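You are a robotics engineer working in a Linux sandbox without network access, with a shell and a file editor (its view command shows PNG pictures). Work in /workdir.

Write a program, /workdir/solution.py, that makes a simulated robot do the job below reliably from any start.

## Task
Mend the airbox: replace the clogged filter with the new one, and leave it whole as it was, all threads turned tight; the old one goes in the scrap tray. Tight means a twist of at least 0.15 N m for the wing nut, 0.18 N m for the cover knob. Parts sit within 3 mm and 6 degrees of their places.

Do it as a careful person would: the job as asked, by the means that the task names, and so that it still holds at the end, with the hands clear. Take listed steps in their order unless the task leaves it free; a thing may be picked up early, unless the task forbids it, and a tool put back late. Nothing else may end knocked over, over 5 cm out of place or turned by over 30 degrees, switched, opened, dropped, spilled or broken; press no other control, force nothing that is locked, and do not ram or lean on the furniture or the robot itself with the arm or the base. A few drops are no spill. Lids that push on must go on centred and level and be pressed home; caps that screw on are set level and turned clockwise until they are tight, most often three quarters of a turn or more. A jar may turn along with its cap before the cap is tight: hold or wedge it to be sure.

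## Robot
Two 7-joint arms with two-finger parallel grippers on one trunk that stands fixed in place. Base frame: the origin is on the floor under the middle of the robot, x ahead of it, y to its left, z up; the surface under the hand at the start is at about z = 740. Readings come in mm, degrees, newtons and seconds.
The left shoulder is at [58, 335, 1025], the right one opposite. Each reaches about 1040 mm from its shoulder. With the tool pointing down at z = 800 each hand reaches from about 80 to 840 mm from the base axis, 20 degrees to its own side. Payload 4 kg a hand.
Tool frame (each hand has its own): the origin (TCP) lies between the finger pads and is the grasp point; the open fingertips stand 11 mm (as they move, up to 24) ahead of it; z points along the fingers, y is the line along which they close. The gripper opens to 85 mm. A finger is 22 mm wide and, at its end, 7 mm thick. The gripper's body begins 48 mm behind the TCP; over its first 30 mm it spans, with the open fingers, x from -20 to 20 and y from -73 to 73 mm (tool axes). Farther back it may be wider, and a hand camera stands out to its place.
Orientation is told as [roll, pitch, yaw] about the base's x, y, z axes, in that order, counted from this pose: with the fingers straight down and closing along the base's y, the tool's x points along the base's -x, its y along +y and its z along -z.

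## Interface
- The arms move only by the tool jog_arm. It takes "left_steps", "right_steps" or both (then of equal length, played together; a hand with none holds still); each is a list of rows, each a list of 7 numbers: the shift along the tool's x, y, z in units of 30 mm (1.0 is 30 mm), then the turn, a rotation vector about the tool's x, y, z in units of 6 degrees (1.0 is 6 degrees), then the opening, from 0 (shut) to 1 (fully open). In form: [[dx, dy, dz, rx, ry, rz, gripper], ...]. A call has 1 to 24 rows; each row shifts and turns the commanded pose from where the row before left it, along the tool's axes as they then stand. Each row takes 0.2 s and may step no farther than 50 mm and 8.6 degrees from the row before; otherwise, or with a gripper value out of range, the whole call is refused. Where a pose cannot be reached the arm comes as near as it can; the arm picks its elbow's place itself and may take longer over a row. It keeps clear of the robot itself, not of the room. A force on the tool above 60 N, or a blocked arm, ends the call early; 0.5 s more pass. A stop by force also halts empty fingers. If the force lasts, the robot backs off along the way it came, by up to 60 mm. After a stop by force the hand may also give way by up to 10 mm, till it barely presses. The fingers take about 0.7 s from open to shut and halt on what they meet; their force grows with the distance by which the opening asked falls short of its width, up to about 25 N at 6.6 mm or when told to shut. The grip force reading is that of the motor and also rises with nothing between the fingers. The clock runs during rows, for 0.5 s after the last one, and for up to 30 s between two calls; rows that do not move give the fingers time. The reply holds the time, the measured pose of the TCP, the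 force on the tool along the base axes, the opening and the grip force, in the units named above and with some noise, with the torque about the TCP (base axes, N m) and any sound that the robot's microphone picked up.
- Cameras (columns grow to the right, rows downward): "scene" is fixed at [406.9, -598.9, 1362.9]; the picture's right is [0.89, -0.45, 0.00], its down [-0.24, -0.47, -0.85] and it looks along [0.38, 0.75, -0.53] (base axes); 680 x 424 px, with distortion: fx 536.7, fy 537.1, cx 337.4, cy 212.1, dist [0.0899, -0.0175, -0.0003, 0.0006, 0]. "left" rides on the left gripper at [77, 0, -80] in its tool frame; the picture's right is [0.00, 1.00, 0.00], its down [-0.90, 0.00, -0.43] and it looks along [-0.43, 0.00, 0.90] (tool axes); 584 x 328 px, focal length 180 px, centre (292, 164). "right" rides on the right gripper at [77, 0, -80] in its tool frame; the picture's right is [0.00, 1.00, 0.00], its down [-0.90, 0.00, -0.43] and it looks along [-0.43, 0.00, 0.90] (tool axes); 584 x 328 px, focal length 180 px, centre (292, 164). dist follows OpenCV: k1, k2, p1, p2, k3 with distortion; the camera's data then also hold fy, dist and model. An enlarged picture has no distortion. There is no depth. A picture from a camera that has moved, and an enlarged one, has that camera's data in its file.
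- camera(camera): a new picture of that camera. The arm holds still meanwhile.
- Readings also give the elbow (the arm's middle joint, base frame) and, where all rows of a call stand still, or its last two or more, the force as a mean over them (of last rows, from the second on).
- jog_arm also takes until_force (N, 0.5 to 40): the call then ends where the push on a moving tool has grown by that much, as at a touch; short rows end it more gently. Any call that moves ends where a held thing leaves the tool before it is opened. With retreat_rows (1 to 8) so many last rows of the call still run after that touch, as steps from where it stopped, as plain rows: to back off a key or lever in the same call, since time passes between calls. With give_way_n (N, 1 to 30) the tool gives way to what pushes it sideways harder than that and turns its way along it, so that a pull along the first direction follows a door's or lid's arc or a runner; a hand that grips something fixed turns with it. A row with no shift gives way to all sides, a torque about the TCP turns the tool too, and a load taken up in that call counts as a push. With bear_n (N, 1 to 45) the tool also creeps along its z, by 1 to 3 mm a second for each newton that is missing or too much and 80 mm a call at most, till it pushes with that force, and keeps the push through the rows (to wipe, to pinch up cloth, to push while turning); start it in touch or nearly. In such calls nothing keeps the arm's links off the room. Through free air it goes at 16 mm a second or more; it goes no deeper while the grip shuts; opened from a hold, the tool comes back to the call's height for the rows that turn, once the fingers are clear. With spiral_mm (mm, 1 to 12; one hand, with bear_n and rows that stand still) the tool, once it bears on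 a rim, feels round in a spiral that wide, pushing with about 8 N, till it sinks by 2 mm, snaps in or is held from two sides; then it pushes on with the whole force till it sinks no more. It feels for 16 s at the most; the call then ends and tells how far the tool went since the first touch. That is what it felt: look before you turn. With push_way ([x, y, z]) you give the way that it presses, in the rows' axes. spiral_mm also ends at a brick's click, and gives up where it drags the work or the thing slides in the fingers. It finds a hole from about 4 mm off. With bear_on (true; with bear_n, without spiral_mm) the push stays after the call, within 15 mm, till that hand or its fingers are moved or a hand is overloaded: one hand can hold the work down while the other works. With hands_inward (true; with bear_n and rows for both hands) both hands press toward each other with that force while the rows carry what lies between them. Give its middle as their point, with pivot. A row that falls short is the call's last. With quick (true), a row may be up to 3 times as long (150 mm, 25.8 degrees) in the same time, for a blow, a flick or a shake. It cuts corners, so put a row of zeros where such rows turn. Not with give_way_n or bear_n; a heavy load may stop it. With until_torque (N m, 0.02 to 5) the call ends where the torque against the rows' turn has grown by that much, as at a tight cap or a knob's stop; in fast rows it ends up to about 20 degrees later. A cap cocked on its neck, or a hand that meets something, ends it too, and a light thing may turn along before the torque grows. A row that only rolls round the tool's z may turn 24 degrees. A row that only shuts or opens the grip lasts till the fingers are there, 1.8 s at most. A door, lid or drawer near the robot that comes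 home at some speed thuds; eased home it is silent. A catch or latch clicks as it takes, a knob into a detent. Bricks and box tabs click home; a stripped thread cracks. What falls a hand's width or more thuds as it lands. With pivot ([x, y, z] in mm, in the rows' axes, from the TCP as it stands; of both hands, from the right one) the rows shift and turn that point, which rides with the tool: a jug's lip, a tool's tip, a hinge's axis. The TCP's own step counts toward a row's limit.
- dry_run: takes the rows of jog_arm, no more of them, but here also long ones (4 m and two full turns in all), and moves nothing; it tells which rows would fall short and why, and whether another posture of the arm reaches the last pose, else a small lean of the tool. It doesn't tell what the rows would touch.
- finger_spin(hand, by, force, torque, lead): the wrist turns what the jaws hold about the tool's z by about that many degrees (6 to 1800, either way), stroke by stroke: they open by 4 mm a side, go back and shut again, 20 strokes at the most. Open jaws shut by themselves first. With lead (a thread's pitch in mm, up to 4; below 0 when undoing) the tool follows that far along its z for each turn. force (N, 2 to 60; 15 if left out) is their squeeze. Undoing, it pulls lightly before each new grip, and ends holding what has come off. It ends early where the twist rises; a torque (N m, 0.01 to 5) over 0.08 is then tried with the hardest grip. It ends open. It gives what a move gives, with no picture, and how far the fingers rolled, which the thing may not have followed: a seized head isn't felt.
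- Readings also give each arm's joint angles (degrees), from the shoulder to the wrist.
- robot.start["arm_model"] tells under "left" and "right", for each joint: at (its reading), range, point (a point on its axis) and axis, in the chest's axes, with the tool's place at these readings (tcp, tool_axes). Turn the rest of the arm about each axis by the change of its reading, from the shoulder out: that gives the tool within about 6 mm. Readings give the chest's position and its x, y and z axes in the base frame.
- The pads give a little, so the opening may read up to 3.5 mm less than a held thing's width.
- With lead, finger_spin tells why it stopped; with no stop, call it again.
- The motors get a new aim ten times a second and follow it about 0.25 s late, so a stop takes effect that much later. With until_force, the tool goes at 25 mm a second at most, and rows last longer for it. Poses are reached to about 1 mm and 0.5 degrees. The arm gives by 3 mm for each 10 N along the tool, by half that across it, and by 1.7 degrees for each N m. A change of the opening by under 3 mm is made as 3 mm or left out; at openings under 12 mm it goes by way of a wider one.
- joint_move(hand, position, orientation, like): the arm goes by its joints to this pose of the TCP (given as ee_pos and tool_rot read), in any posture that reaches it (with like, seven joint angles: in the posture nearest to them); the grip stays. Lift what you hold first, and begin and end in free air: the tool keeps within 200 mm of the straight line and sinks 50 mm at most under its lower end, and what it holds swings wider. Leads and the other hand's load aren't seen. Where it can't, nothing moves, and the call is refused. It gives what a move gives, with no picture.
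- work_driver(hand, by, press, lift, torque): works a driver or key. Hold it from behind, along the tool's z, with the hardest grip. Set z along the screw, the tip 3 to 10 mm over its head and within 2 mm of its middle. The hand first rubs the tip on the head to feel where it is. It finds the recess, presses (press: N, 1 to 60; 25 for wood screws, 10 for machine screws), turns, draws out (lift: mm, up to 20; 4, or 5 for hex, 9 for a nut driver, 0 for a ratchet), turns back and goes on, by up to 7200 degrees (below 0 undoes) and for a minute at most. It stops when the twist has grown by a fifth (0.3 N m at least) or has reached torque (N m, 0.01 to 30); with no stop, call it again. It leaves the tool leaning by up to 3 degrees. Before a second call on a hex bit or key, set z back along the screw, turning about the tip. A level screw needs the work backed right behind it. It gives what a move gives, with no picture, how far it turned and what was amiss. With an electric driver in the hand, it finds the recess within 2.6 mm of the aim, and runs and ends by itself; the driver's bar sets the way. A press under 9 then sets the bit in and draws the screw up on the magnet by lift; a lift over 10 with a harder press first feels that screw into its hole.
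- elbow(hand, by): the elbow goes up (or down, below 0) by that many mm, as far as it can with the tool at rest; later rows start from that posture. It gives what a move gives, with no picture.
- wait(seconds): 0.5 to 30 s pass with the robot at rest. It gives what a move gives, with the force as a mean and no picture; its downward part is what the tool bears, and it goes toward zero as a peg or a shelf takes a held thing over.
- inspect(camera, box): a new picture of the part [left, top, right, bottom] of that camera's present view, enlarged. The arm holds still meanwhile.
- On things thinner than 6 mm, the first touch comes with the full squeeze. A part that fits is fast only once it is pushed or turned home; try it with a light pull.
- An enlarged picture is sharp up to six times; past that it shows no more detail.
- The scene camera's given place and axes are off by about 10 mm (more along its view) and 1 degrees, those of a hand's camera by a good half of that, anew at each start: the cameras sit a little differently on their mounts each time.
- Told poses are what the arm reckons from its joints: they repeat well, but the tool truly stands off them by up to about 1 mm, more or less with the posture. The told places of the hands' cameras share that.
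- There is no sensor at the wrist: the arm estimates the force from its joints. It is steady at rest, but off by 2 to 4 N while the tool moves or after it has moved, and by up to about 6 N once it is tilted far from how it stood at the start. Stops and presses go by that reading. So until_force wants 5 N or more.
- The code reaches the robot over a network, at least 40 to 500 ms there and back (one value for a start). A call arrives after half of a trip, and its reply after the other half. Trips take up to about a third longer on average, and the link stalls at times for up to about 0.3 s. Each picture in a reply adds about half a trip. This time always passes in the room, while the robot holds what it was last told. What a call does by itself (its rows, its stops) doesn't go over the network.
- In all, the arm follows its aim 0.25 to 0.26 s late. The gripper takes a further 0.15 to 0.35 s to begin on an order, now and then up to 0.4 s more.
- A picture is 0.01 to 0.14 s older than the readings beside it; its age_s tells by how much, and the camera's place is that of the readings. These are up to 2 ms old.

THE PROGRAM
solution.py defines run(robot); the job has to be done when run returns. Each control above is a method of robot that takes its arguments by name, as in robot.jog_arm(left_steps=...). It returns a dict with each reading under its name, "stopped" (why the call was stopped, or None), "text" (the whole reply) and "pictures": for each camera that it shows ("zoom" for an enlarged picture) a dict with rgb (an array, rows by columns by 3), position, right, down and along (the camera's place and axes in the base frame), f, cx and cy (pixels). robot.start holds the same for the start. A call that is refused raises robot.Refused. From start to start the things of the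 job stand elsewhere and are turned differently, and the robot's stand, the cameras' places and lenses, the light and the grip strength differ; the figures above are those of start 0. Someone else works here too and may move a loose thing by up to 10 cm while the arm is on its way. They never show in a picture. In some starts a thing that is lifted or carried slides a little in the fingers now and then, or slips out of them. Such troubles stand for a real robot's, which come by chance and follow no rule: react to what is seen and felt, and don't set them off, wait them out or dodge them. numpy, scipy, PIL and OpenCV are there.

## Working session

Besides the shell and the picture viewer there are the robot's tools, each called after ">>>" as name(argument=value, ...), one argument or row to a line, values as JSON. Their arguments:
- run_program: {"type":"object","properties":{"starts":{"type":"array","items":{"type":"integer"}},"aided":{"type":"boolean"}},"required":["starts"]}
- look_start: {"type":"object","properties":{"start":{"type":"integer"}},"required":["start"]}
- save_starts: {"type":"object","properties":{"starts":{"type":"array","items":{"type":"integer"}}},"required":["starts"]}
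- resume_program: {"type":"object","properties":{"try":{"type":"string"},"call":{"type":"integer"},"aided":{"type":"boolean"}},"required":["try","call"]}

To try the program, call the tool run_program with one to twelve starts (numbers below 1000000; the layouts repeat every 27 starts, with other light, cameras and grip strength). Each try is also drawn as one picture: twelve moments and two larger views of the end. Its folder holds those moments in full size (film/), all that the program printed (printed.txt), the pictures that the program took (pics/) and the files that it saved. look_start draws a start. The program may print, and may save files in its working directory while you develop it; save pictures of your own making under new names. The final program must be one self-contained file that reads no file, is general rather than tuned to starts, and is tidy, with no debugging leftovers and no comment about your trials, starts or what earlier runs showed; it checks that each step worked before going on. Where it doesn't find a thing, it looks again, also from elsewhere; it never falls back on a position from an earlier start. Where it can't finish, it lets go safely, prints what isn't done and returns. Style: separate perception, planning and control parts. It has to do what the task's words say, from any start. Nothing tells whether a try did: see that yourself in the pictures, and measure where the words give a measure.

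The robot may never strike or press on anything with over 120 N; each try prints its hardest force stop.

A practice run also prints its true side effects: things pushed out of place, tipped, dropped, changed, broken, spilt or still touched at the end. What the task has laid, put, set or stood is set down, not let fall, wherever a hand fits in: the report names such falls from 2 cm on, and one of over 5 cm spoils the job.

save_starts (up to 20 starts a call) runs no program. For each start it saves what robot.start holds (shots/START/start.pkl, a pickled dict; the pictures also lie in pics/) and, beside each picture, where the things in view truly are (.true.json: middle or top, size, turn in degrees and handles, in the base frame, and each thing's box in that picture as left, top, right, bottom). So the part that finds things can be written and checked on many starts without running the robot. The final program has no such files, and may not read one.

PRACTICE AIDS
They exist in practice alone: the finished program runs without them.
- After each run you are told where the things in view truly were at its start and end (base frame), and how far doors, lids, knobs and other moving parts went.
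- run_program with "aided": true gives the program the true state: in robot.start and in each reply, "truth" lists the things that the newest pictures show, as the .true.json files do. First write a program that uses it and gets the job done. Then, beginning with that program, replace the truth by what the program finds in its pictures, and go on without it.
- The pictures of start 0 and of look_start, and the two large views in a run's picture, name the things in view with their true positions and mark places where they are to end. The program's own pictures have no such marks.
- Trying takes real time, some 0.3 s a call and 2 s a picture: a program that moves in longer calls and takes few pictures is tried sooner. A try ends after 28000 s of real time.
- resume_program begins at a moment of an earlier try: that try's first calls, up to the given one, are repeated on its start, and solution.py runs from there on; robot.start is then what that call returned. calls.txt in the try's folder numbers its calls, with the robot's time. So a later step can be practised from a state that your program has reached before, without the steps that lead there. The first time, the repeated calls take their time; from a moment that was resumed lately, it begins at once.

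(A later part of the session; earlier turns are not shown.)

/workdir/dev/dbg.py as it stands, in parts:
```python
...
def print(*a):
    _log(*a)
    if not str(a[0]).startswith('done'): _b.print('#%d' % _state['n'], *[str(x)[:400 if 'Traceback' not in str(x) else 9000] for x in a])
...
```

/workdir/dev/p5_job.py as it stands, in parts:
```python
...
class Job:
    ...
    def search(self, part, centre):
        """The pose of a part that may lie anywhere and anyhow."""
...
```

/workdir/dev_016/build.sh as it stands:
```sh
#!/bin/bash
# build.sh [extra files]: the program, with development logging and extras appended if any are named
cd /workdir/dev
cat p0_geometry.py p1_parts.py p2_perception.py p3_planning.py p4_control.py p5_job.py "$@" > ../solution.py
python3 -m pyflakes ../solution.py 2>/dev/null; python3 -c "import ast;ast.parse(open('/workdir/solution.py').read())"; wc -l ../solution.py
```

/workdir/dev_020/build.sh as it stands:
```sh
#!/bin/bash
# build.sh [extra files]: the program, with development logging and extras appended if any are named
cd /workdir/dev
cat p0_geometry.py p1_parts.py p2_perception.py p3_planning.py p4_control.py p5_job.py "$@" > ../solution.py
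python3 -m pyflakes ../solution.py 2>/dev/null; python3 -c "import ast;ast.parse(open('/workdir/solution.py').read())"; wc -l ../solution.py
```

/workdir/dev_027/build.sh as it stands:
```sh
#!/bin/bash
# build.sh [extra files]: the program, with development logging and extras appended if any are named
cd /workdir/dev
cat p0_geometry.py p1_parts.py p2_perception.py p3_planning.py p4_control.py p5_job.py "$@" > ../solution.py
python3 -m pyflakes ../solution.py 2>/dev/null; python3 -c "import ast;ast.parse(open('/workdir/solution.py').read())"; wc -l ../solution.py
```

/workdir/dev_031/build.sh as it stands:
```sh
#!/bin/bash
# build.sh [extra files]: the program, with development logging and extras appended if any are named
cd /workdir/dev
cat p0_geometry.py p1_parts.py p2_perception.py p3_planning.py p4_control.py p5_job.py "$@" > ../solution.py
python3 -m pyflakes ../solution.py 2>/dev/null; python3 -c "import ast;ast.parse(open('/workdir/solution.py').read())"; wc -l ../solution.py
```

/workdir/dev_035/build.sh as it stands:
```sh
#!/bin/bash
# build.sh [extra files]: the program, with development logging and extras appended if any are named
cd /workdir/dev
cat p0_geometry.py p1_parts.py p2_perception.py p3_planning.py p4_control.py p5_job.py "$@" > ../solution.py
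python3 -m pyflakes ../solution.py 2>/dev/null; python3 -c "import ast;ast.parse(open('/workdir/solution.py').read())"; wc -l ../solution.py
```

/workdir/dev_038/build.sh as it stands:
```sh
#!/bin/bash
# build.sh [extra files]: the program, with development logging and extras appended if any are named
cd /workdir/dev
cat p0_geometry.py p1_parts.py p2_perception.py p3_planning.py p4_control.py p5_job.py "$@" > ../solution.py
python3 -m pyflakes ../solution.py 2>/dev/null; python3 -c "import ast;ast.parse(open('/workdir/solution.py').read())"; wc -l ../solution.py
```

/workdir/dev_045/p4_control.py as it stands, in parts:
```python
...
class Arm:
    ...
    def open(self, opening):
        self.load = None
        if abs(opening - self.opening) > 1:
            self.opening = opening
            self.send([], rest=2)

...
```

>>> run_program(
  starts=[3014,3015,62,122,53,3023,3024,3025,3026,3027,3028,3029],
  aided=true,
)

```text
start 3014: the program ran to its end; ended at 1169 s after 569 calls; force stops 0; side effects: none; picture: runs/046_start3014/film.png
truly, at the start (base frame, mm): new filter middle [538.0, -258.0, 765.0], turned -173.0 degrees; airbox cover middle [600.0, -50.0, 819.0], turned -90.0 degrees; cover knob middle [600.0, -50.0, 878.0], turned -90.0 degrees; scrap tray top [685.0, 202.0, 744.0], turned -69.0 degrees; scrap tray middle [685.0, 202.0, 755.0], turned -69.0 degrees
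truly, at the end (base frame, mm): new filter middle [600.0, -50.0, 795.0], turned -91.0 degrees; airbox cover middle [600.0, -50.0, 819.0], turned -90.0 degrees; cover knob middle [600.0, -50.0, 878.0], turned -105.0 degrees; clogged filter middle [683.0, 199.0, 769.0], turned 111.0 degrees; scrap tray top [685.0, 202.0, 744.0], turned -69.0 degrees
#257 the new filter left the fingers; looking for it again
#266 the new filter was missed by the fingers; looking for it again
#424 the cover left the fingers; looking for it again
#569 real seconds 1534

start 3015: the program ran to its end; ended at 1147 s after 533 calls; force stops 0; side effects: none; picture: runs/046_start3015/film.png
truly, at the start (base frame, mm): new filter middle [524.0, -212.0, 765.0], turned -106.0 degrees; airbox cover middle [650.0, -50.0, 819.0], turned -90.0 degrees; cover knob middle [650.0, -50.0, 878.0], turned -90.0 degrees; scrap tray top [543.0, 154.0, 744.0], turned -109.0 degrees; scrap tray middle [543.0, 154.0, 755.0], turned -109.0 degrees
truly, at the end (base frame, mm): new filter middle [650.0, -50.0, 795.0], turned -90.0 degrees; airbox cover middle [651.0, -49.0, 819.0], turned -90.0 degrees; cover knob middle [650.0, -50.0, 878.0], turned -100.0 degrees; clogged filter middle [549.0, 152.0, 769.0], turned 71.0 degrees; scrap tray top [543.0, 154.0, 744.0], turned -109.0 degrees; scrap tray middle [543.0, 154.0, 755.0], turned -109.0 degrees
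#283 the sealing plate was missed by the fingers; looking for it again
#533 real seconds 1525

start 62: the program ran to its end; ended at 1205 s after 491 calls; force stops 0; side effects: none; picture: runs/046_start62/film.png
truly, at the start (base frame, mm): new filter middle [542.0, 5.0, 765.0], turned 167.0 degrees; airbox cover middle [650.0, 50.0, 819.0], turned -90.0 degrees; cover knob middle [650.0, 50.0, 878.0], turned -90.0 degrees; scrap tray top [608.0, 256.0, 744.0], turned -111.0 degrees; scrap tray middle [608.0, 256.0, 755.0], turned -111.0 degrees
truly, at the end (base frame, mm): new filter middle [650.0, 49.0, 795.0], turned 90.0 degrees; airbox cover middle [651.0, 50.0, 819.0], turned -90.0 degrees; cover knob middle [650.0, 50.0, 878.0], turned -104.0 degrees; clogged filter middle [609.0, 258.0, 769.0], turned 68.0 degrees; scrap tray middle [608.0, 256.0, 755.0], turned -111.0 degrees
#491 real seconds 1598

start 122: the program ran to its end; ended at 1090 s after 548 calls; force stops 0; side effects: none; picture: runs/046_start122/film.png
truly, at the start (base frame, mm): new filter middle [446.0, -125.0, 765.0], turned 144.0 degrees; airbox cover middle [600.0, -50.0, 819.0], turned -90.0 degrees; cover knob middle [600.0, -50.0, 878.0], turned -90.0 degrees; scrap tray top [565.0, 195.0, 744.0], turned -83.0 degrees; scrap tray middle [565.0, 195.0, 755.0], turned -83.0 degrees
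truly, at the end (base frame, mm): new filter middle [600.0, -50.0, 795.0], turned -90.0 degrees; airbox cover middle [599.0, -50.0, 819.0], turned -90.0 degrees; cover knob middle [600.0, -50.0, 878.0], turned -99.0 degrees; clogged filter middle [566.0, 194.0, 769.0], turned 97.0 degrees; scrap tray top [565.0, 195.0, 744.0], turned -83.0 degrees; scrap tray middle [565.0, 195.0, 755.0], turned -83.0 degrees
#194 the sealing plate left the fingers; looking for it again
#271 the new filter left the fingers; looking for it again
#548 real seconds 1465

start 53: the program ran to its end; ended at 1173 s after 518 calls; force stops 0; side effects: none; picture: runs/046_start53/film.png
truly, at the start (base frame, mm): new filter middle [668.0, -107.0, 765.0], turned 159.0 degrees; airbox cover middle [650.0, 50.0, 819.0], turned -90.0 degrees; cover knob middle [650.0, 50.0, 878.0], turned -90.0 degrees; scrap tray top [594.0, 224.0, 744.0], turned -84.0 degrees; scrap tray middle [594.0, 224.0, 755.0], turned -84.0 degrees
truly, at the end (base frame, mm): new filter middle [650.0, 50.0, 795.0], turned 90.0 degrees; airbox cover middle [650.0, 50.0, 819.0], turned -90.0 degrees; cover knob middle [650.0, 50.0, 878.0], turned -104.0 degrees; clogged filter middle [594.0, 223.0, 769.0], turned -84.0 degrees; scrap tray top [594.0, 224.0, 744.0], turned -84.0 degrees; scrap tray middle [594.0, 224.0, 755.0], turned -84.0 degrees
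#518 real seconds 1561

start 3023: the program ran to its end; ended at 1099 s after 520 calls; force stops 0; side effects: none; picture: runs/046_start3023/film.png
truly, at the start (base frame, mm): new filter middle [668.0, -107.0, 765.0], turned 159.0 degrees; airbox cover middle [650.0, 50.0, 819.0], turned -90.0 degrees; cover knob middle [650.0, 50.0, 878.0], turned -90.0 degrees; scrap tray top [594.0, 224.0, 744.0], turned -84.0 degrees; scrap tray middle [594.0, 224.0, 755.0], turned -84.0 degrees
truly, at the end (base frame, mm): new filter middle [651.0, 49.0, 795.0], turned 90.0 degrees; airbox cover middle [651.0, 50.0, 819.0], turned -90.0 degrees; cover knob middle [650.0, 50.0, 878.0], turned -108.0 degrees; clogged filter middle [595.0, 223.0, 769.0], turned -84.0 degrees; scrap tray top [594.0, 224.0, 744.0], turned -84.0 degrees; scrap tray middle [594.0, 224.0, 755.0], turned -84.0 degrees
#520 real seconds 1480

start 3024: the program ran to its end; ended at 1084 s after 529 calls; force stops 0; side effects: none; picture: runs/046_start3024/film.png
truly, at the start (base frame, mm): new filter middle [681.0, -111.0, 765.0], turned -61.0 degrees; airbox cover middle [600.0, 50.0, 819.0], turned -90.0 degrees; cover knob middle [600.0, 50.0, 878.0], turned -90.0 degrees; scrap tray top [710.0, 248.0, 744.0], turned -75.0 degrees
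truly, at the end (base frame, mm): new filter middle [600.0, 50.0, 795.0], turned -90.0 degrees; airbox cover middle [600.0, 50.0, 819.0], turned -90.0 degrees; cover knob middle [600.0, 50.0, 878.0], turned -109.0 degrees; clogged filter middle [711.0, 248.0, 769.0], turned -75.0 degrees; scrap tray top [710.0, 248.0, 744.0], turned -75.0 degrees
#529 real seconds 1494

start 3025: the program ran to its end; ended at 1183 s after 502 calls; force stops 0; side effects: none; picture: runs/046_start3025/film.png
truly, at the start (base frame, mm): new filter middle [616.0, -230.0, 765.0], turned -17.0 degrees; airbox cover middle [650.0, 0.0, 819.0], turned -90.0 degrees; cover knob middle [650.0, 0.0, 878.0], turned -90.0 degrees; scrap tray top [635.0, 250.0, 744.0], turned -54.0 degrees; scrap tray middle [635.0, 250.0, 755.0], turned -54.0 degrees
truly, at the end (base frame, mm): new filter middle [651.0, 0.0, 795.0], turned -90.0 degrees; airbox cover middle [650.0, 0.0, 819.0], turned -90.0 degrees; cover knob middle [650.0, 0.0, 878.0], turned -100.0 degrees; clogged filter middle [634.0, 251.0, 769.0], turned -54.0 degrees; scrap tray top [635.0, 250.0, 744.0], turned -54.0 degrees; scrap tray middle [635.0, 250.0, 755.0], turned -54.0 degrees
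#502 real seconds 1595

start 3026: the program ran to its end; ended at 1183 s after 509 calls; force stops 0; side effects: none; picture: runs/046_start3026/film.png
truly, at the start (base frame, mm): new filter middle [496.0, -143.0, 765.0], turned -13.0 degrees; airbox cover middle [600.0, 0.0, 819.0], turned -90.0 degrees; cover knob middle [600.0, 0.0, 878.0], turned -90.0 degrees; scrap tray top [623.0, 206.0, 744.0], turned -119.0 degrees; scrap tray middle [623.0, 206.0, 755.0], turned -119.0 degrees
truly, at the end (base frame, mm): new filter middle [600.0, -1.0, 795.0], turned -90.0 degrees; airbox cover middle [601.0, 0.0, 819.0], turned -90.0 degrees; cover knob middle [600.0, 0.0, 878.0], turned -112.0 degrees; clogged filter middle [622.0, 206.0, 769.0], turned 61.0 degrees; scrap tray middle [623.0, 206.0, 755.0], turned -119.0 degrees
#237 the new filter left the fingers; looking for it again
#509 real seconds 1596

start 3027: the program ran to its end; ended at 1114 s after 512 calls; force stops 0; side effects: none; picture: runs/046_start3027/film.png
truly, at the start (base frame, mm): new filter middle [779.0, -283.0, 765.0], turned -173.0 degrees; airbox cover middle [650.0, 0.0, 819.0], turned -90.0 degrees; cover knob middle [650.0, 0.0, 878.0], turned -90.0 degrees; scrap tray top [676.0, 203.0, 744.0], turned -108.0 degrees
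truly, at the end (base frame, mm): new filter middle [650.0, 0.0, 795.0], turned 90.0 degrees; airbox cover middle [650.0, 1.0, 819.0], turned -90.0 degrees; cover knob middle [650.0, 0.0, 878.0], turned -105.0 degrees; clogged filter middle [676.0, 206.0, 769.0], turned 71.0 degrees
#512 real seconds 1457

start 3028: the program ran to its end; ended at 1230 s after 527 calls; force stops 0; side effects: none; picture: runs/046_start3028/film.png
truly, at the start (base frame, mm): new filter middle [648.0, -74.0, 765.0], turned -37.0 degrees; airbox cover middle [600.0, 100.0, 819.0], turned -90.0 degrees; cover knob middle [600.0, 100.0, 878.0], turned -90.0 degrees; scrap tray top [646.0, 369.0, 744.0], turned -110.0 degrees; scrap tray middle [646.0, 369.0, 755.0], turned -110.0 degrees
truly, at the end (base frame, mm): new filter middle [600.0, 100.0, 795.0], turned -90.0 degrees; airbox cover middle [601.0, 100.0, 819.0], turned -90.0 degrees; cover knob middle [600.0, 100.0, 878.0], turned -110.0 degrees; clogged filter middle [647.0, 367.0, 769.0], turned 69.0 degrees; scrap tray middle [646.0, 369.0, 755.0], turned -110.0 degrees
#527 real seconds 1646

start 3029: the program ran to its end; ended at 994 s after 470 calls; force stops 0; side effects: none; picture: runs/046_start3029/film.png
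truly, at the start (base frame, mm): new filter middle [472.0, -18.0, 765.0], turned 122.0 degrees; airbox cover middle [600.0, 0.0, 819.0], turned -90.0 degrees; cover knob middle [600.0, 0.0, 878.0], turned -90.0 degrees; scrap tray top [471.0, 183.0, 744.0], turned -83.0 degrees; scrap tray middle [471.0, 183.0, 755.0], turned -83.0 degrees
truly, at the end (base frame, mm): new filter middle [600.0, -1.0, 795.0], turned 90.0 degrees; airbox cover middle [600.0, 0.0, 819.0], turned -90.0 degrees; cover knob middle [600.0, 0.0, 878.0], turned -99.0 degrees; clogged filter middle [470.0, 182.0, 769.0], turned -83.0 degrees; scrap tray top [471.0, 183.0, 744.0], turned -83.0 degrees; scrap tray middle [471.0, 183.0, 755.0], turned -83.0 degrees
#470 real seconds 1355
```

```bash
cd /workdir/runs; for d in 046_start*; do echo "$d done:$(grep -c '^done' $d/log.txt) notdone:$(grep -c 'not done' $d/log.txt) crack:$(grep -ci 'crack' $d/log.txt) tightenings:$(grep -c 'tighten>open' $d/log.txt)"; done
cat > /workdir/dev/t31.py <<'EOF'
import glob, re, sys, numpy as np
for f in sorted(glob.glob('/workdir/runs/%s_*/log.txt' % sys.argv[1])):
    L = [l for l in open(f) if l.startswith(('#', 'done'))]
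    yaw = lambda l: eval(re.search(r'-> \[[^]]*\] (\[[^]]*\])', l)[1])[2]
    mz = lambda l: float(re.search(r'Mz(-?[\d.]+)', l)[1])
    out = []
    for i, l in enumerate(L):
        if 'tighten>open' in l:
            out.append('%.2f/%.2f' % (mz(L[i - 1]) - mz(L[i + 1]), ((yaw(L[i - 1]) - yaw(L[i + 1]) + 180) % 360 - 180) / 1.7))
        if l.startswith('done: fit the wing nut'): out.append('NUT |')
        if l.startswith('done: fit the cover knob'): out.append('KNOB')
    print(f.split('/')[-2], *out)
EOF
python3 /workdir/dev/t31.py 046
```

```text
046_start122 done:12 notdone:0 crack:0 tightenings:2
046_start3014 done:12 notdone:0 crack:0 tightenings:4
046_start3015 done:12 notdone:0 crack:0 tightenings:2
046_start3023 done:12 notdone:0 crack:0 tightenings:2
046_start3024 done:12 notdone:0 crack:0 tightenings:5
046_start3025 done:12 notdone:0 crack:0 tightenings:2
046_start3026 done:12 notdone:0 crack:0 tightenings:2
046_start3027 done:12 notdone:0 crack:0 tightenings:2
046_start3028 done:12 notdone:0 crack:0 tightenings:2
046_start3029 done:12 notdone:0 crack:0 tightenings:2
046_start53 done:12 notdone:0 crack:0 tightenings:2
046_start62 done:12 notdone:0 crack:0 tightenings:3
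046_start122 0.40/0.35 NUT | 0.42/0.29 KNOB
046_start3014 0.23/0.29 0.32/0.35 NUT | 0.19/0.06 0.49/0.29 KNOB
046_start3015 0.34/0.29 NUT | 0.59/0.35 KNOB
046_start3023 0.63/0.65 NUT | 0.44/0.47 KNOB
046_start3024 0.28/0.35 0.28/0.47 0.41/0.41 NUT | 0.27/0.41 0.71/0.65 KNOB
046_start3025 0.32/0.29 NUT | 0.40/0.35 KNOB
046_start3026 0.44/0.29 NUT | 0.68/0.47 KNOB
046_start3027 0.53/0.35 NUT | 0.35/0.65 KNOB
046_start3028 0.55/0.65 NUT | 0.66/0.53 KNOB
046_start3029 0.43/0.65 NUT | 0.35/0.29 KNOB
046_start53 0.35/0.29 NUT | 0.32/0.29 KNOB
046_start62 0.44/0.29 NUT | 0.49/0.18 0.40/0.35 KNOB
```

```bash
cd /workdir/dev && ./build.sh && cd .. && awk 'length>120' solution.py | wc -l; grep -nE "truth|pickle|open\(['\"]|imwrite|TODO|debug|start [0-9]" solution.py; md5sum solution.py; mkdir -p dev_047 && cp solution.py dev/p?_*.py dev_047/; diff dev_045/solution.py solution.py; ls runs | grep -c "start50[01]"
```

```text
2007 ../solution.py
0
9a6b4309a0ce01c5e925bd2a023cd953  solution.py
1280a1281
> WRIST_GIVE = 1.7            # degrees for each N m
1958c1959
<         turned = 0
---
>         turned = signs = 0
1963c1964,1965
<                 if self.tighten(arm, part):
---
>                 signs += self.tighten(arm, part)
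>                 if signs >= 2:
1972c1974,1977
<         """One slow stroke, in small steps once a twist sets in. What counts is the twist that goes as the jaws open."""
---
>         """One slow stroke, in small steps once a twist sets in; gives the number of signs that the part is tight.
> 
>         They show as the jaws open: the first is the twist that goes, the second is how far the wrist springs round.
>         """
1981c1986
<             twist = arm.twist
---
>             twist, yaw = arm.twist, yaw_of(arm.pose)
1986,1987c1991,1994
<                 return twist - arm.twist > TIGHT
<         return False
---
>                 if twist - arm.twist <= TIGHT:
>                     return 0
>                 return 2 if wrap(yaw - yaw_of(arm.pose)) > WRIST_GIVE * TIGHT else 1
>         return 0
0
```

>>> run_program(
  starts=[5000,5001,5002,5003,5004,5005,5006,5007,5008,5009,5010,5011],
)

```text
start 5000: the program ran to its end; ended at 1662 s after 813 calls; force stops 0; side effects: none; picture: runs/047_start5000/film.png
truly, at the start (base frame, mm): new filter middle [472.0, -18.0, 765.0], turned 122.0 degrees; airbox cover middle [600.0, 0.0, 819.0], turned -90.0 degrees; cover knob middle [600.0, 0.0, 878.0], turned -90.0 degrees; scrap tray top [471.0, 183.0, 744.0], turned -83.0 degrees; scrap tray middle [471.0, 183.0, 755.0], turned -83.0 degrees
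truly, at the end (base frame, mm): new filter middle [600.0, 0.0, 795.0], turned 90.0 degrees; airbox cover middle [601.0, 0.0, 819.0], turned -90.0 degrees; cover knob middle [600.0, 0.0, 878.0], turned -107.0 degrees; clogged filter middle [472.0, 182.0, 769.0], turned -83.0 degrees; scrap tray top [471.0, 183.0, 744.0], turned -83.0 degrees; scrap tray middle [471.0, 183.0, 755.0], turned -83.0 degrees
done: find the airbox, the new filter and the tray
done: take off the cover knob
done: take off the cover
done: take off the wing nut
done: take off the sealing plate
done: put the clogged filter in the tray
done: fit the new filter
done: fit the sealing plate
the wing nut left the fingers; looking for it again
done: fit the wing nut
the cover left the fingers; looking for it again
the cover was in the way of the fingers; looking for it again
the cover left the fingers; looking for it again
done: fit the cover
the cover knob is not as it was; looking for it again
done: fit the cover knob
done: see that the clogged filter is still in the tray

start 5001: the program ran to its end; ended at 1288 s after 557 calls; force stops 0; side effects: none; picture: runs/047_start5001/film.png
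truly, at the start (base frame, mm): new filter middle [802.0, 268.0, 765.0], turned 24.0 degrees; airbox cover middle [566.0, 424.0, 819.0], turned -45.0 degrees; cover knob middle [566.0, 424.0, 878.0], turned -45.0 degrees; scrap tray top [478.0, 659.0, 744.0], turned -55.0 degrees; scrap tray middle [478.0, 659.0, 755.0], turned -55.0 degrees; leaflet middle [719.0, 716.0, 873.0], turned -42.0 degrees
truly, at the end (base frame, mm): new filter middle [567.0, 424.0, 795.0], turned -45.0 degrees; airbox cover middle [567.0, 425.0, 819.0], turned -45.0 degrees; cover knob middle [566.0, 424.0, 878.0], turned -61.0 degrees; clogged filter middle [478.0, 660.0, 769.0], turned 125.0 degrees; scrap tray middle [478.0, 659.0, 755.0], turned -55.0 degrees; leaflet middle [719.0, 716.0, 873.0], turned -42.0 degrees
done: find the airbox, the new filter and the tray
done: take off the cover knob
done: take off the cover
done: take off the wing nut
done: take off the sealing plate
done: put the clogged filter in the tray
done: fit the new filter
the sealing plate was missed by the fingers; looking for it again
done: fit the sealing plate
done: fit the wing nut
done: fit the cover
done: fit the cover knob
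done: see that the clogged filter is still in the tray

start 5002: the program ran to its end; ended at 1239 s after 556 calls; force stops 0; side effects: none; picture: runs/047_start5002/film.png
truly, at the start (base frame, mm): new filter middle [504.0, -309.0, 765.0], turned -148.0 degrees; airbox cover middle [650.0, -50.0, 819.0], turned -90.0 degrees; cover knob middle [650.0, -50.0, 878.0], turned -90.0 degrees; scrap tray top [729.0, 200.0, 744.0], turned -126.0 degrees
truly, at the end (base frame, mm): new filter middle [650.0, -49.0, 795.0], turned -90.0 degrees; airbox cover middle [649.0, -50.0, 819.0], turned -90.0 degrees; cover knob middle [650.0, -50.0, 878.0], turned -116.0 degrees; clogged filter middle [734.0, 198.0, 769.0], turned -126.0 degrees; scrap tray top [729.0, 200.0, 744.0], turned -126.0 degrees
done: find the airbox, the new filter and the tray
done: take off the cover knob
done: take off the cover
done: take off the wing nut
done: take off the sealing plate
done: put the clogged filter in the tray
the new filter was missed by the fingers; looking for it again
done: fit the new filter
done: fit the sealing plate
done: fit the wing nut
done: fit the cover
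done: fit the cover knob
done: see that the clogged filter is still in the tray

start 5003: the program ran to its end; ended at 1086 s after 520 calls; force stops 0; side effects: none; picture: runs/047_start5003/film.png
truly, at the start (base frame, mm): new filter middle [542.0, 5.0, 765.0], turned 167.0 degrees; airbox cover middle [650.0, 50.0, 819.0], turned -90.0 degrees; cover knob middle [650.0, 50.0, 878.0], turned -90.0 degrees; scrap tray top [608.0, 256.0, 744.0], turned -111.0 degrees; scrap tray middle [608.0, 256.0, 755.0], turned -111.0 degrees
truly, at the end (base frame, mm): new filter middle [650.0, 50.0, 795.0], turned 90.0 degrees; airbox cover middle [651.0, 50.0, 819.0], turned -90.0 degrees; cover knob middle [650.0, 50.0, 878.0], turned -99.0 degrees; clogged filter middle [607.0, 259.0, 769.0], turned 69.0 degrees; scrap tray top [608.0, 256.0, 744.0], turned -111.0 degrees; scrap tray middle [608.0, 256.0, 755.0], turned -111.0 degrees
done: find the airbox, the new filter and the tray
done: take off the cover knob
done: take off the cover
done: take off the wing nut
done: take off the sealing plate
done: put the clogged filter in the tray
done: fit the new filter
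the sealing plate left the fingers; looking for it again
done: fit the sealing plate
done: fit the wing nut
done: fit the cover
done: fit the cover knob
done: see that the clogged filter is still in the tray

start 5004: the program ran to its end; ended at 1226 s after 515 calls; force stops 0; side effects: none; picture: runs/047_start5004/film.png
truly, at the start (base frame, mm): new filter middle [614.0, -378.0, 765.0], turned 7.0 degrees; airbox cover middle [600.0, -100.0, 819.0], turned -90.0 degrees; cover knob middle [600.0, -100.0, 878.0], turned -90.0 degrees; scrap tray top [651.0, 144.0, 744.0], turned -74.0 degrees; scrap tray middle [651.0, 144.0, 755.0], turned -74.0 degrees
truly, at the end (base frame, mm): new filter middle [600.0, -99.0, 795.0], turned 90.0 degrees; airbox cover middle [601.0, -100.0, 819.0], turned -90.0 degrees; cover knob middle [600.0, -100.0, 878.0], turned -105.0 degrees; clogged filter middle [647.0, 145.0, 769.0], turned 106.0 degrees; scrap tray top [651.0, 144.0, 744.0], turned -74.0 degrees
done: find the airbox, the new filter and the tray
done: take off the cover knob
done: take off the cover
done: take off the wing nut
done: take off the sealing plate
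done: put the clogged filter in the tray
done: fit the new filter
done: fit the sealing plate
done: fit the wing nut
done: fit the cover
done: fit the cover knob
done: see that the clogged filter is still in the tray

start 5005: the program ran to its end; ended at 1117 s after 482 calls; force stops 0; side effects: none; picture: runs/047_start5005/film.png
truly, at the start (base frame, mm): new filter middle [493.0, -169.0, 765.0], turned 26.0 degrees; airbox cover middle [600.0, -50.0, 819.0], turned -90.0 degrees; cover knob middle [600.0, -50.0, 878.0], turned -90.0 degrees; scrap tray top [468.0, 167.0, 744.0], turned -117.0 degrees; scrap tray middle [468.0, 167.0, 755.0], turned -117.0 degrees
truly, at the end (base frame, mm): new filter middle [601.0, -49.0, 795.0], turned 90.0 degrees; airbox cover middle [600.0, -49.0, 819.0], turned -90.0 degrees; clogged filter middle [469.0, 169.0, 769.0], turned -117.0 degrees; scrap tray top [468.0, 167.0, 744.0], turned -117.0 degrees; scrap tray middle [468.0, 167.0, 755.0], turned -117.0 degrees
done: find the airbox, the new filter and the tray
done: take off the cover knob
done: take off the cover
done: take off the wing nut
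done: take off the sealing plate
done: put the clogged filter in the tray
done: fit the new filter
done: fit the sealing plate
done: fit the wing nut
done: fit the cover
done: fit the cover knob
done: see that the clogged filter is still in the tray

start 5006: the program ran to its end; ended at 1076 s after 499 calls; force stops 0; side effects: none; picture: runs/047_start5006/film.png
truly, at the start (base frame, mm): new filter middle [499.0, 40.0, 765.0], turned -176.0 degrees; airbox cover middle [650.0, 100.0, 819.0], turned -90.0 degrees; cover knob middle [650.0, 100.0, 878.0], turned -90.0 degrees; scrap tray top [644.0, 351.0, 744.0], turned -95.0 degrees; scrap tray middle [644.0, 351.0, 755.0], turned -95.0 degrees
truly, at the end (base frame, mm): new filter middle [650.0, 100.0, 795.0], turned 90.0 degrees; airbox cover middle [651.0, 100.0, 819.0], turned -90.0 degrees; cover knob middle [650.0, 100.0, 878.0], turned 150.0 degrees; clogged filter middle [644.0, 354.0, 769.0], turned 85.0 degrees; scrap tray middle [644.0, 351.0, 755.0], turned -95.0 degrees
done: find the airbox, the new filter and the tray
done: take off the cover knob
done: take off the cover
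done: take off the wing nut
done: take off the sealing plate
done: put the clogged filter in the tray
done: fit the new filter
done: fit the sealing plate
done: fit the wing nut
done: fit the cover
done: fit the cover knob
done: see that the clogged filter is still in the tray

start 5007: the program ran to its end; ended at 1182 s after 525 calls; force stops 0; side effects: none; picture: runs/047_start5007/film.png
truly, at the start (base frame, mm): new filter middle [579.0, -227.0, 765.0], turned 12.0 degrees; airbox cover middle [600.0, -50.0, 819.0], turned -90.0 degrees; cover knob middle [600.0, -50.0, 878.0], turned -90.0 degrees; scrap tray top [683.0, 160.0, 744.0], turned -98.0 degrees; scrap tray middle [683.0, 160.0, 755.0], turned -98.0 degrees
truly, at the end (base frame, mm): new filter middle [600.0, -50.0, 795.0], turned 89.0 degrees; airbox cover middle [600.0, -49.0, 819.0], turned -90.0 degrees; cover knob middle [600.0, -50.0, 878.0], turned -113.0 degrees; clogged filter middle [676.0, 160.0, 769.0], turned 83.0 degrees; scrap tray top [683.0, 160.0, 744.0], turned -98.0 degrees
done: find the airbox, the new filter and the tray
done: take off the cover knob
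done: take off the cover
done: take off the wing nut
done: take off the sealing plate
done: put the clogged filter in the tray
done: fit the new filter
done: fit the sealing plate
done: fit the wing nut
done: fit the cover
done: fit the cover knob
done: see that the clogged filter is still in the tray

start 5008: the program ran to its end; ended at 1161 s after 519 calls; force stops 0; side effects: none; picture: runs/047_start5008/film.png
truly, at the start (base frame, mm): new filter middle [611.0, -232.0, 765.0], turned 120.0 degrees; airbox cover middle [600.0, 0.0, 819.0], turned -90.0 degrees; cover knob middle [600.0, 0.0, 878.0], turned -90.0 degrees; scrap tray top [489.0, 236.0, 744.0], turned -82.0 degrees; scrap tray middle [489.0, 236.0, 755.0], turned -82.0 degrees
truly, at the end (base frame, mm): new filter middle [601.0, 0.0, 795.0], turned 90.0 degrees; airbox cover middle [601.0, 0.0, 819.0], turned -90.0 degrees; cover knob middle [600.0, 0.0, 878.0], turned -105.0 degrees; clogged filter middle [488.0, 236.0, 769.0], turned -82.0 degrees; scrap tray top [489.0, 236.0, 744.0], turned -82.0 degrees; scrap tray middle [489.0, 236.0, 755.0], turned -82.0 degrees
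done: find the airbox, the new filter and the tray
done: take off the cover knob
done: take off the cover
done: take off the wing nut
done: take off the sealing plate
done: put the clogged filter in the tray
done: fit the new filter
done: fit the sealing plate
done: fit the wing nut
done: fit the cover
done: fit the cover knob
done: see that the clogged filter is still in the tray

start 5009: the program ran to its end; ended at 1135 s after 518 calls; force stops 0; side effects: none; picture: runs/047_start5009/film.png
truly, at the start (base frame, mm): new filter middle [446.0, -125.0, 765.0], turned 144.0 degrees; airbox cover middle [600.0, -50.0, 819.0], turned -90.0 degrees; cover knob middle [600.0, -50.0, 878.0], turned -90.0 degrees; scrap tray top [565.0, 195.0, 744.0], turned -83.0 degrees; scrap tray middle [565.0, 195.0, 755.0], turned -83.0 degrees
truly, at the end (base frame, mm): new filter middle [600.0, -50.0, 795.0], turned -90.0 degrees; airbox cover middle [600.0, -49.0, 819.0], turned -90.0 degrees; cover knob middle [600.0, -50.0, 878.0], turned -107.0 degrees; clogged filter middle [567.0, 195.0, 769.0], turned 98.0 degrees; scrap tray top [565.0, 195.0, 744.0], turned -83.0 degrees; scrap tray middle [565.0, 195.0, 755.0], turned -83.0 degrees
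done: find the airbox, the new filter and the tray
done: take off the cover knob
done: take off the cover
done: take off the wing nut
done: take off the sealing plate
done: put the clogged filter in the tray
done: fit the new filter
done: fit the sealing plate
done: fit the wing nut
done: fit the cover
done: fit the cover knob
done: see that the clogged filter is still in the tray

start 5010: the program ran to its end; ended at 1115 s after 531 calls; force stops 0; side effects: none; picture: runs/047_start5010/film.png
truly, at the start (base frame, mm): new filter middle [725.0, -233.0, 765.0], turned -72.0 degrees; airbox cover middle [650.0, 0.0, 819.0], turned -90.0 degrees; cover knob middle [650.0, 0.0, 878.0], turned -90.0 degrees; scrap tray top [761.0, 182.0, 744.0], turned -88.0 degrees
truly, at the end (base frame, mm): new filter middle [650.0, -1.0, 795.0], turned -90.0 degrees; airbox cover middle [649.0, 0.0, 819.0], turned -90.0 degrees; cover knob middle [650.0, 0.0, 878.0], turned -111.0 degrees; clogged filter middle [762.0, 181.0, 769.0], turned -88.0 degrees
done: find the airbox, the new filter and the tray
done: take off the cover knob
done: take off the cover
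done: take off the wing nut
done: take off the sealing plate
done: put the clogged filter in the tray
done: fit the new filter
done: fit the sealing plate
done: fit the wing nut
done: fit the cover
done: fit the cover knob
done: see that the clogged filter is still in the tray

start 5011: the program ran to its end; ended at 1190 s after 578 calls; force stops 0; side effects: none; picture: runs/047_start5011/film.png
truly, at the start (base frame, mm): new filter middle [579.0, -177.0, 765.0], turned 50.0 degrees; airbox cover middle [650.0, 0.0, 819.0], turned -90.0 degrees; cover knob middle [650.0, 0.0, 878.0], turned -90.0 degrees; scrap tray top [711.0, 240.0, 744.0], turned -78.0 degrees
truly, at the end (base frame, mm): new filter middle [650.0, -1.0, 795.0], turned -90.0 degrees; airbox cover middle [650.0, 0.0, 819.0], turned -91.0 degrees; cover knob middle [650.0, 0.0, 878.0], turned -108.0 degrees; clogged filter middle [712.0, 239.0, 769.0], turned -79.0 degrees; scrap tray top [711.0, 240.0, 744.0], turned -78.0 degrees
done: find the airbox, the new filter and the tray
done: take off the cover knob
done: take off the cover
done: take off the wing nut
done: take off the sealing plate
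done: put the clogged filter in the tray
done: fit the new filter
done: fit the sealing plate
the wing nut left the fingers; looking for it again
done: fit the wing nut
done: fit the cover
done: fit the cover knob
done: see that the clogged filter is still in the tray
```

View /workdir/runs/047_start5005/film.png

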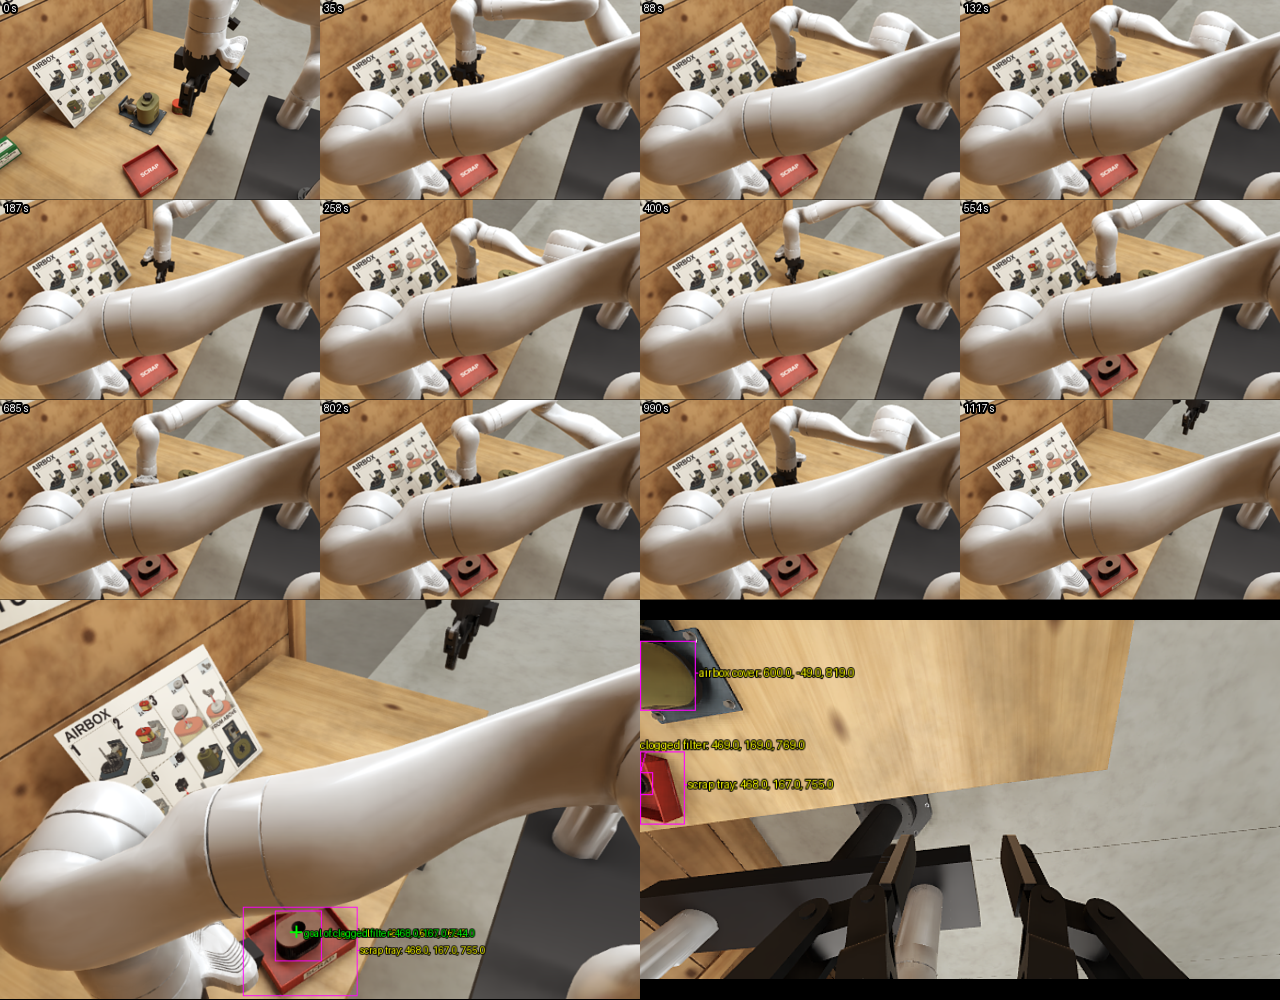

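View /workdir/runs/047_start5000/film.png

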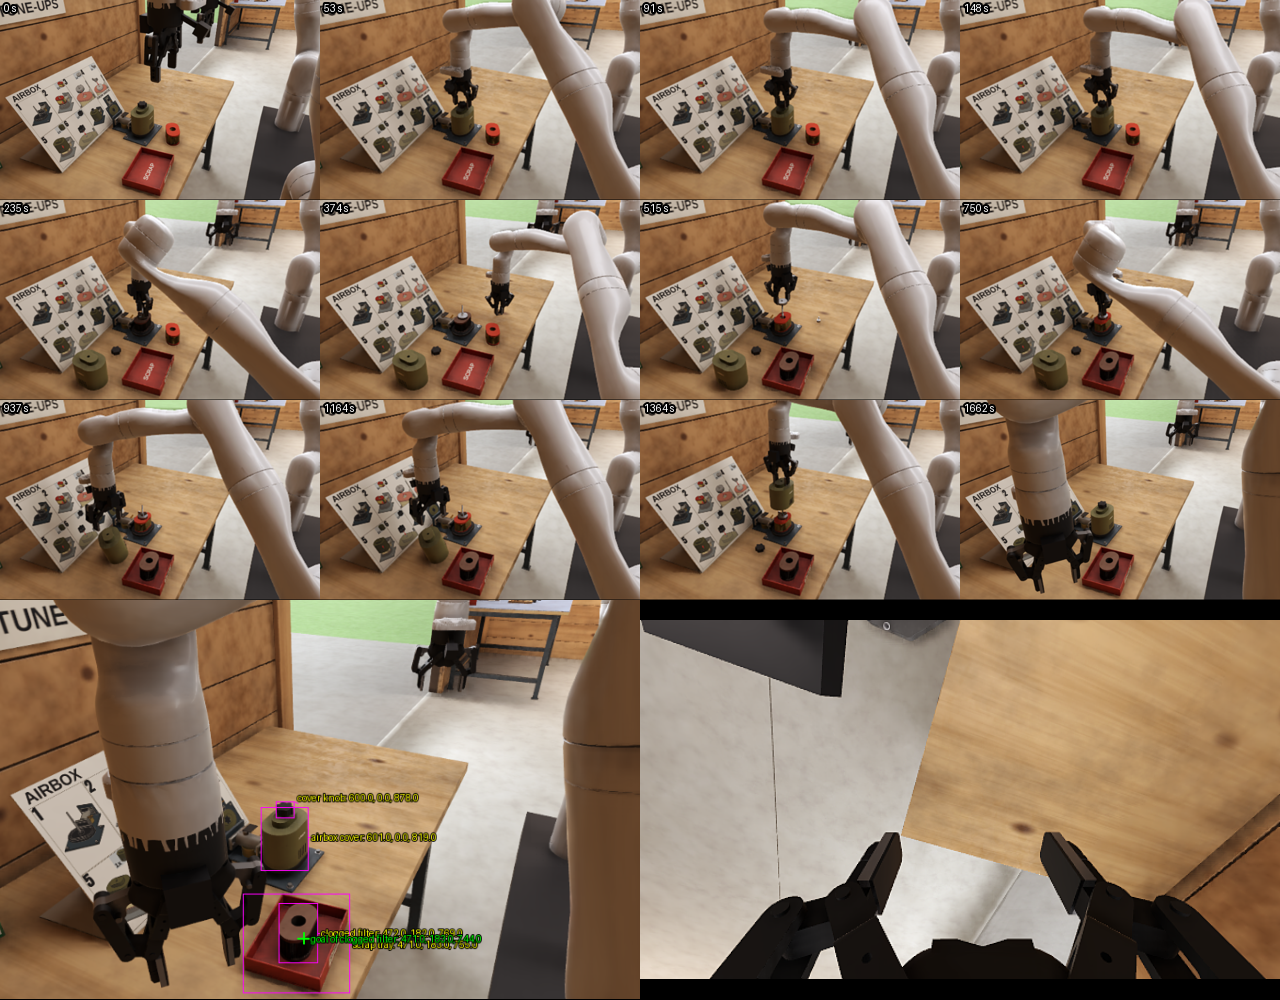

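```bash
cd /workdir/runs; ls 047_start5006 047_start5006/film; ls 047_start5006/pics | tail -8; tail -45 047_start5006/calls.txt | cut -c1-260
```

```text
047_start5006:
calls.txt
film
film.png
pics
printed.txt
solution.py

047_start5006/film:
00_0s.png
01_36s.png
02_79s.png
03_120s.png
04_173s.png
05_253s.png
06_354s.png
07_491s.png
08_677s.png
09_793s.png
10_929s.png
11_1076s.png
478_zoom.json
478_zoom.png
548_zoom.json
548_zoom.png
550_zoom.json
550_zoom.png
551_zoom.json
551_zoom.png
455 941.3 s jog_arm
456 943.0 s jog_arm
457 947.1 s jog_arm
458 948.8 s jog_arm
459 953.4 s jog_arm
460 955.0 s jog_arm
461 959.4 s jog_arm
462 961.1 s jog_arm
463 965.6 s jog_arm
464 967.1 s jog_arm
465 972.7 s jog_arm
466 978.0 s jog_arm
467 983.6 s jog_arm
468 988.9 s jog_arm
469 995.3 s jog_arm
470 1000.6 s jog_arm
471 1002.9 s jog_arm
472 1008.0 s jog_arm
473 1009.6 s jog_arm
474 1014.9 s jog_arm
475 1020.1 s jog_arm
476 1025.8 s jog_arm
477 1034.2 s jog_arm
478 1039.5 s jog_arm
479 1045.3 s jog_arm
480 1046.7 s jog_arm
481 1051.8 s jog_arm
482 1053.7 s jog_arm
483 1054.8 s jog_arm
484 1056.2 s jog_arm
485 1057.7 s jog_arm
486 1059.1 s jog_arm
487 1060.5 s jog_arm
488 1062.0 s jog_arm
489 1063.2 s jog_arm
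490 1064.3 s jog_arm
491 1065.3 s jog_arm
492 1065.5 s inspect
493 1067.9 s jog_arm
494 1068.0 s inspect
495 1068.7 s inspect
496 1071.8 s jog_arm
497 1072.7 s jog_arm
498 1074.7 s jog_arm
499 1075.6 s jog_arm
```

```bash
cd /workdir/runs; python3 - <<'EOF'
import glob, cv2, numpy as np
rows = []
for s in (5005, 5006):
    fs = sorted(glob.glob(f'047_start{s}/pics/*_zoom.png'))[-3:]
    print(fs)
    rows.append(np.hstack([cv2.resize(cv2.imread(f), (480, 270)) for f in fs]))
cv2.imwrite('/tmp/m.png', np.vstack(rows))
EOF
python3 /workdir/dev/t30.py | grep "end yaws"; tail -24 047_start5005/calls.txt | tr '\n' ';'
```

```text
['047_start5005/pics/535_zoom.png', '047_start5005/pics/537_zoom.png', '047_start5005/pics/538_zoom.png']
['047_start5006/pics/548_zoom.png', '047_start5006/pics/550_zoom.png', '047_start5006/pics/551_zoom.png']
   end yaws [-119, -117, -117, -112, -110, -106, -105, -105, -104, -104, -104, -103, -103, -103, -103, -103, -102, -101, -101, -101, -100, -100, -99, -98, -97, -97, -96, -96, -95, -86, 10, 10, 11, 12, 14, 14, 15, 15, 15, 15, 15, 15, 16, 16, 16, 16, 17, 17, 17, 17, 17, 17, 18, 18, 19, 19, 19, 19, 19, 19, 19, 20, 20, 21, 21, 21, 21, 21, 21, 22, 22, 22, 22, 23, 23, 23, 24, 24, 24, 25, 25, 25, 29, 40, 61, 64, 64]
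   end yaws [-147, -127, -116, -114, -112, -111, -111, -111, -111, -110, -110, -110, -110, -110, -109, -109, -109, -108, -108, -108, -108, -108, -108, -108, -108, -107, -107, -107, -107, -106, -106, -106, -105, -105, -105, -105, -105, -105, -105, -105, -105, -105, -104, -104, -104, -104, -104, -104, -104, -103, -103, -103, -103, -102, -102, -102, -102, -102, -102, -101, -101, -101, -101, -101, -101, -100, -100, -100, -100, -99, -99, -99, -99, -98, -98, -98, -98, -97, -97, -97, -96, -95, -93, -68, -61, -57, 132]
459 1051.2 s jog_arm;460 1057.4 s jog_arm;461 1063.2 s jog_arm;462 1069.8 s jog_arm;463 1077.1 s jog_arm;464 1082.8 s jog_arm;465 1085.6 s jog_arm;466 1090.7 s jog_arm;467 1092.5 s jog_arm;468 1093.7 s jog_arm;469 1095.2 s jog_arm;470 1096.8 s jog_arm;471 1098.3 s jog_arm;472 1099.9 s jog_arm;473 1101.2 s jog_arm;474 1102.4 s jog_arm;475 1103.4 s jog_arm;476 1103.7 s inspect;477 1107.3 s jog_arm;478 1107.6 s inspect;479 1108.5 s inspect;480 1111.9 s jog_arm;481 1112.8 s jog_arm;482 1117.0 s jog_arm;
```

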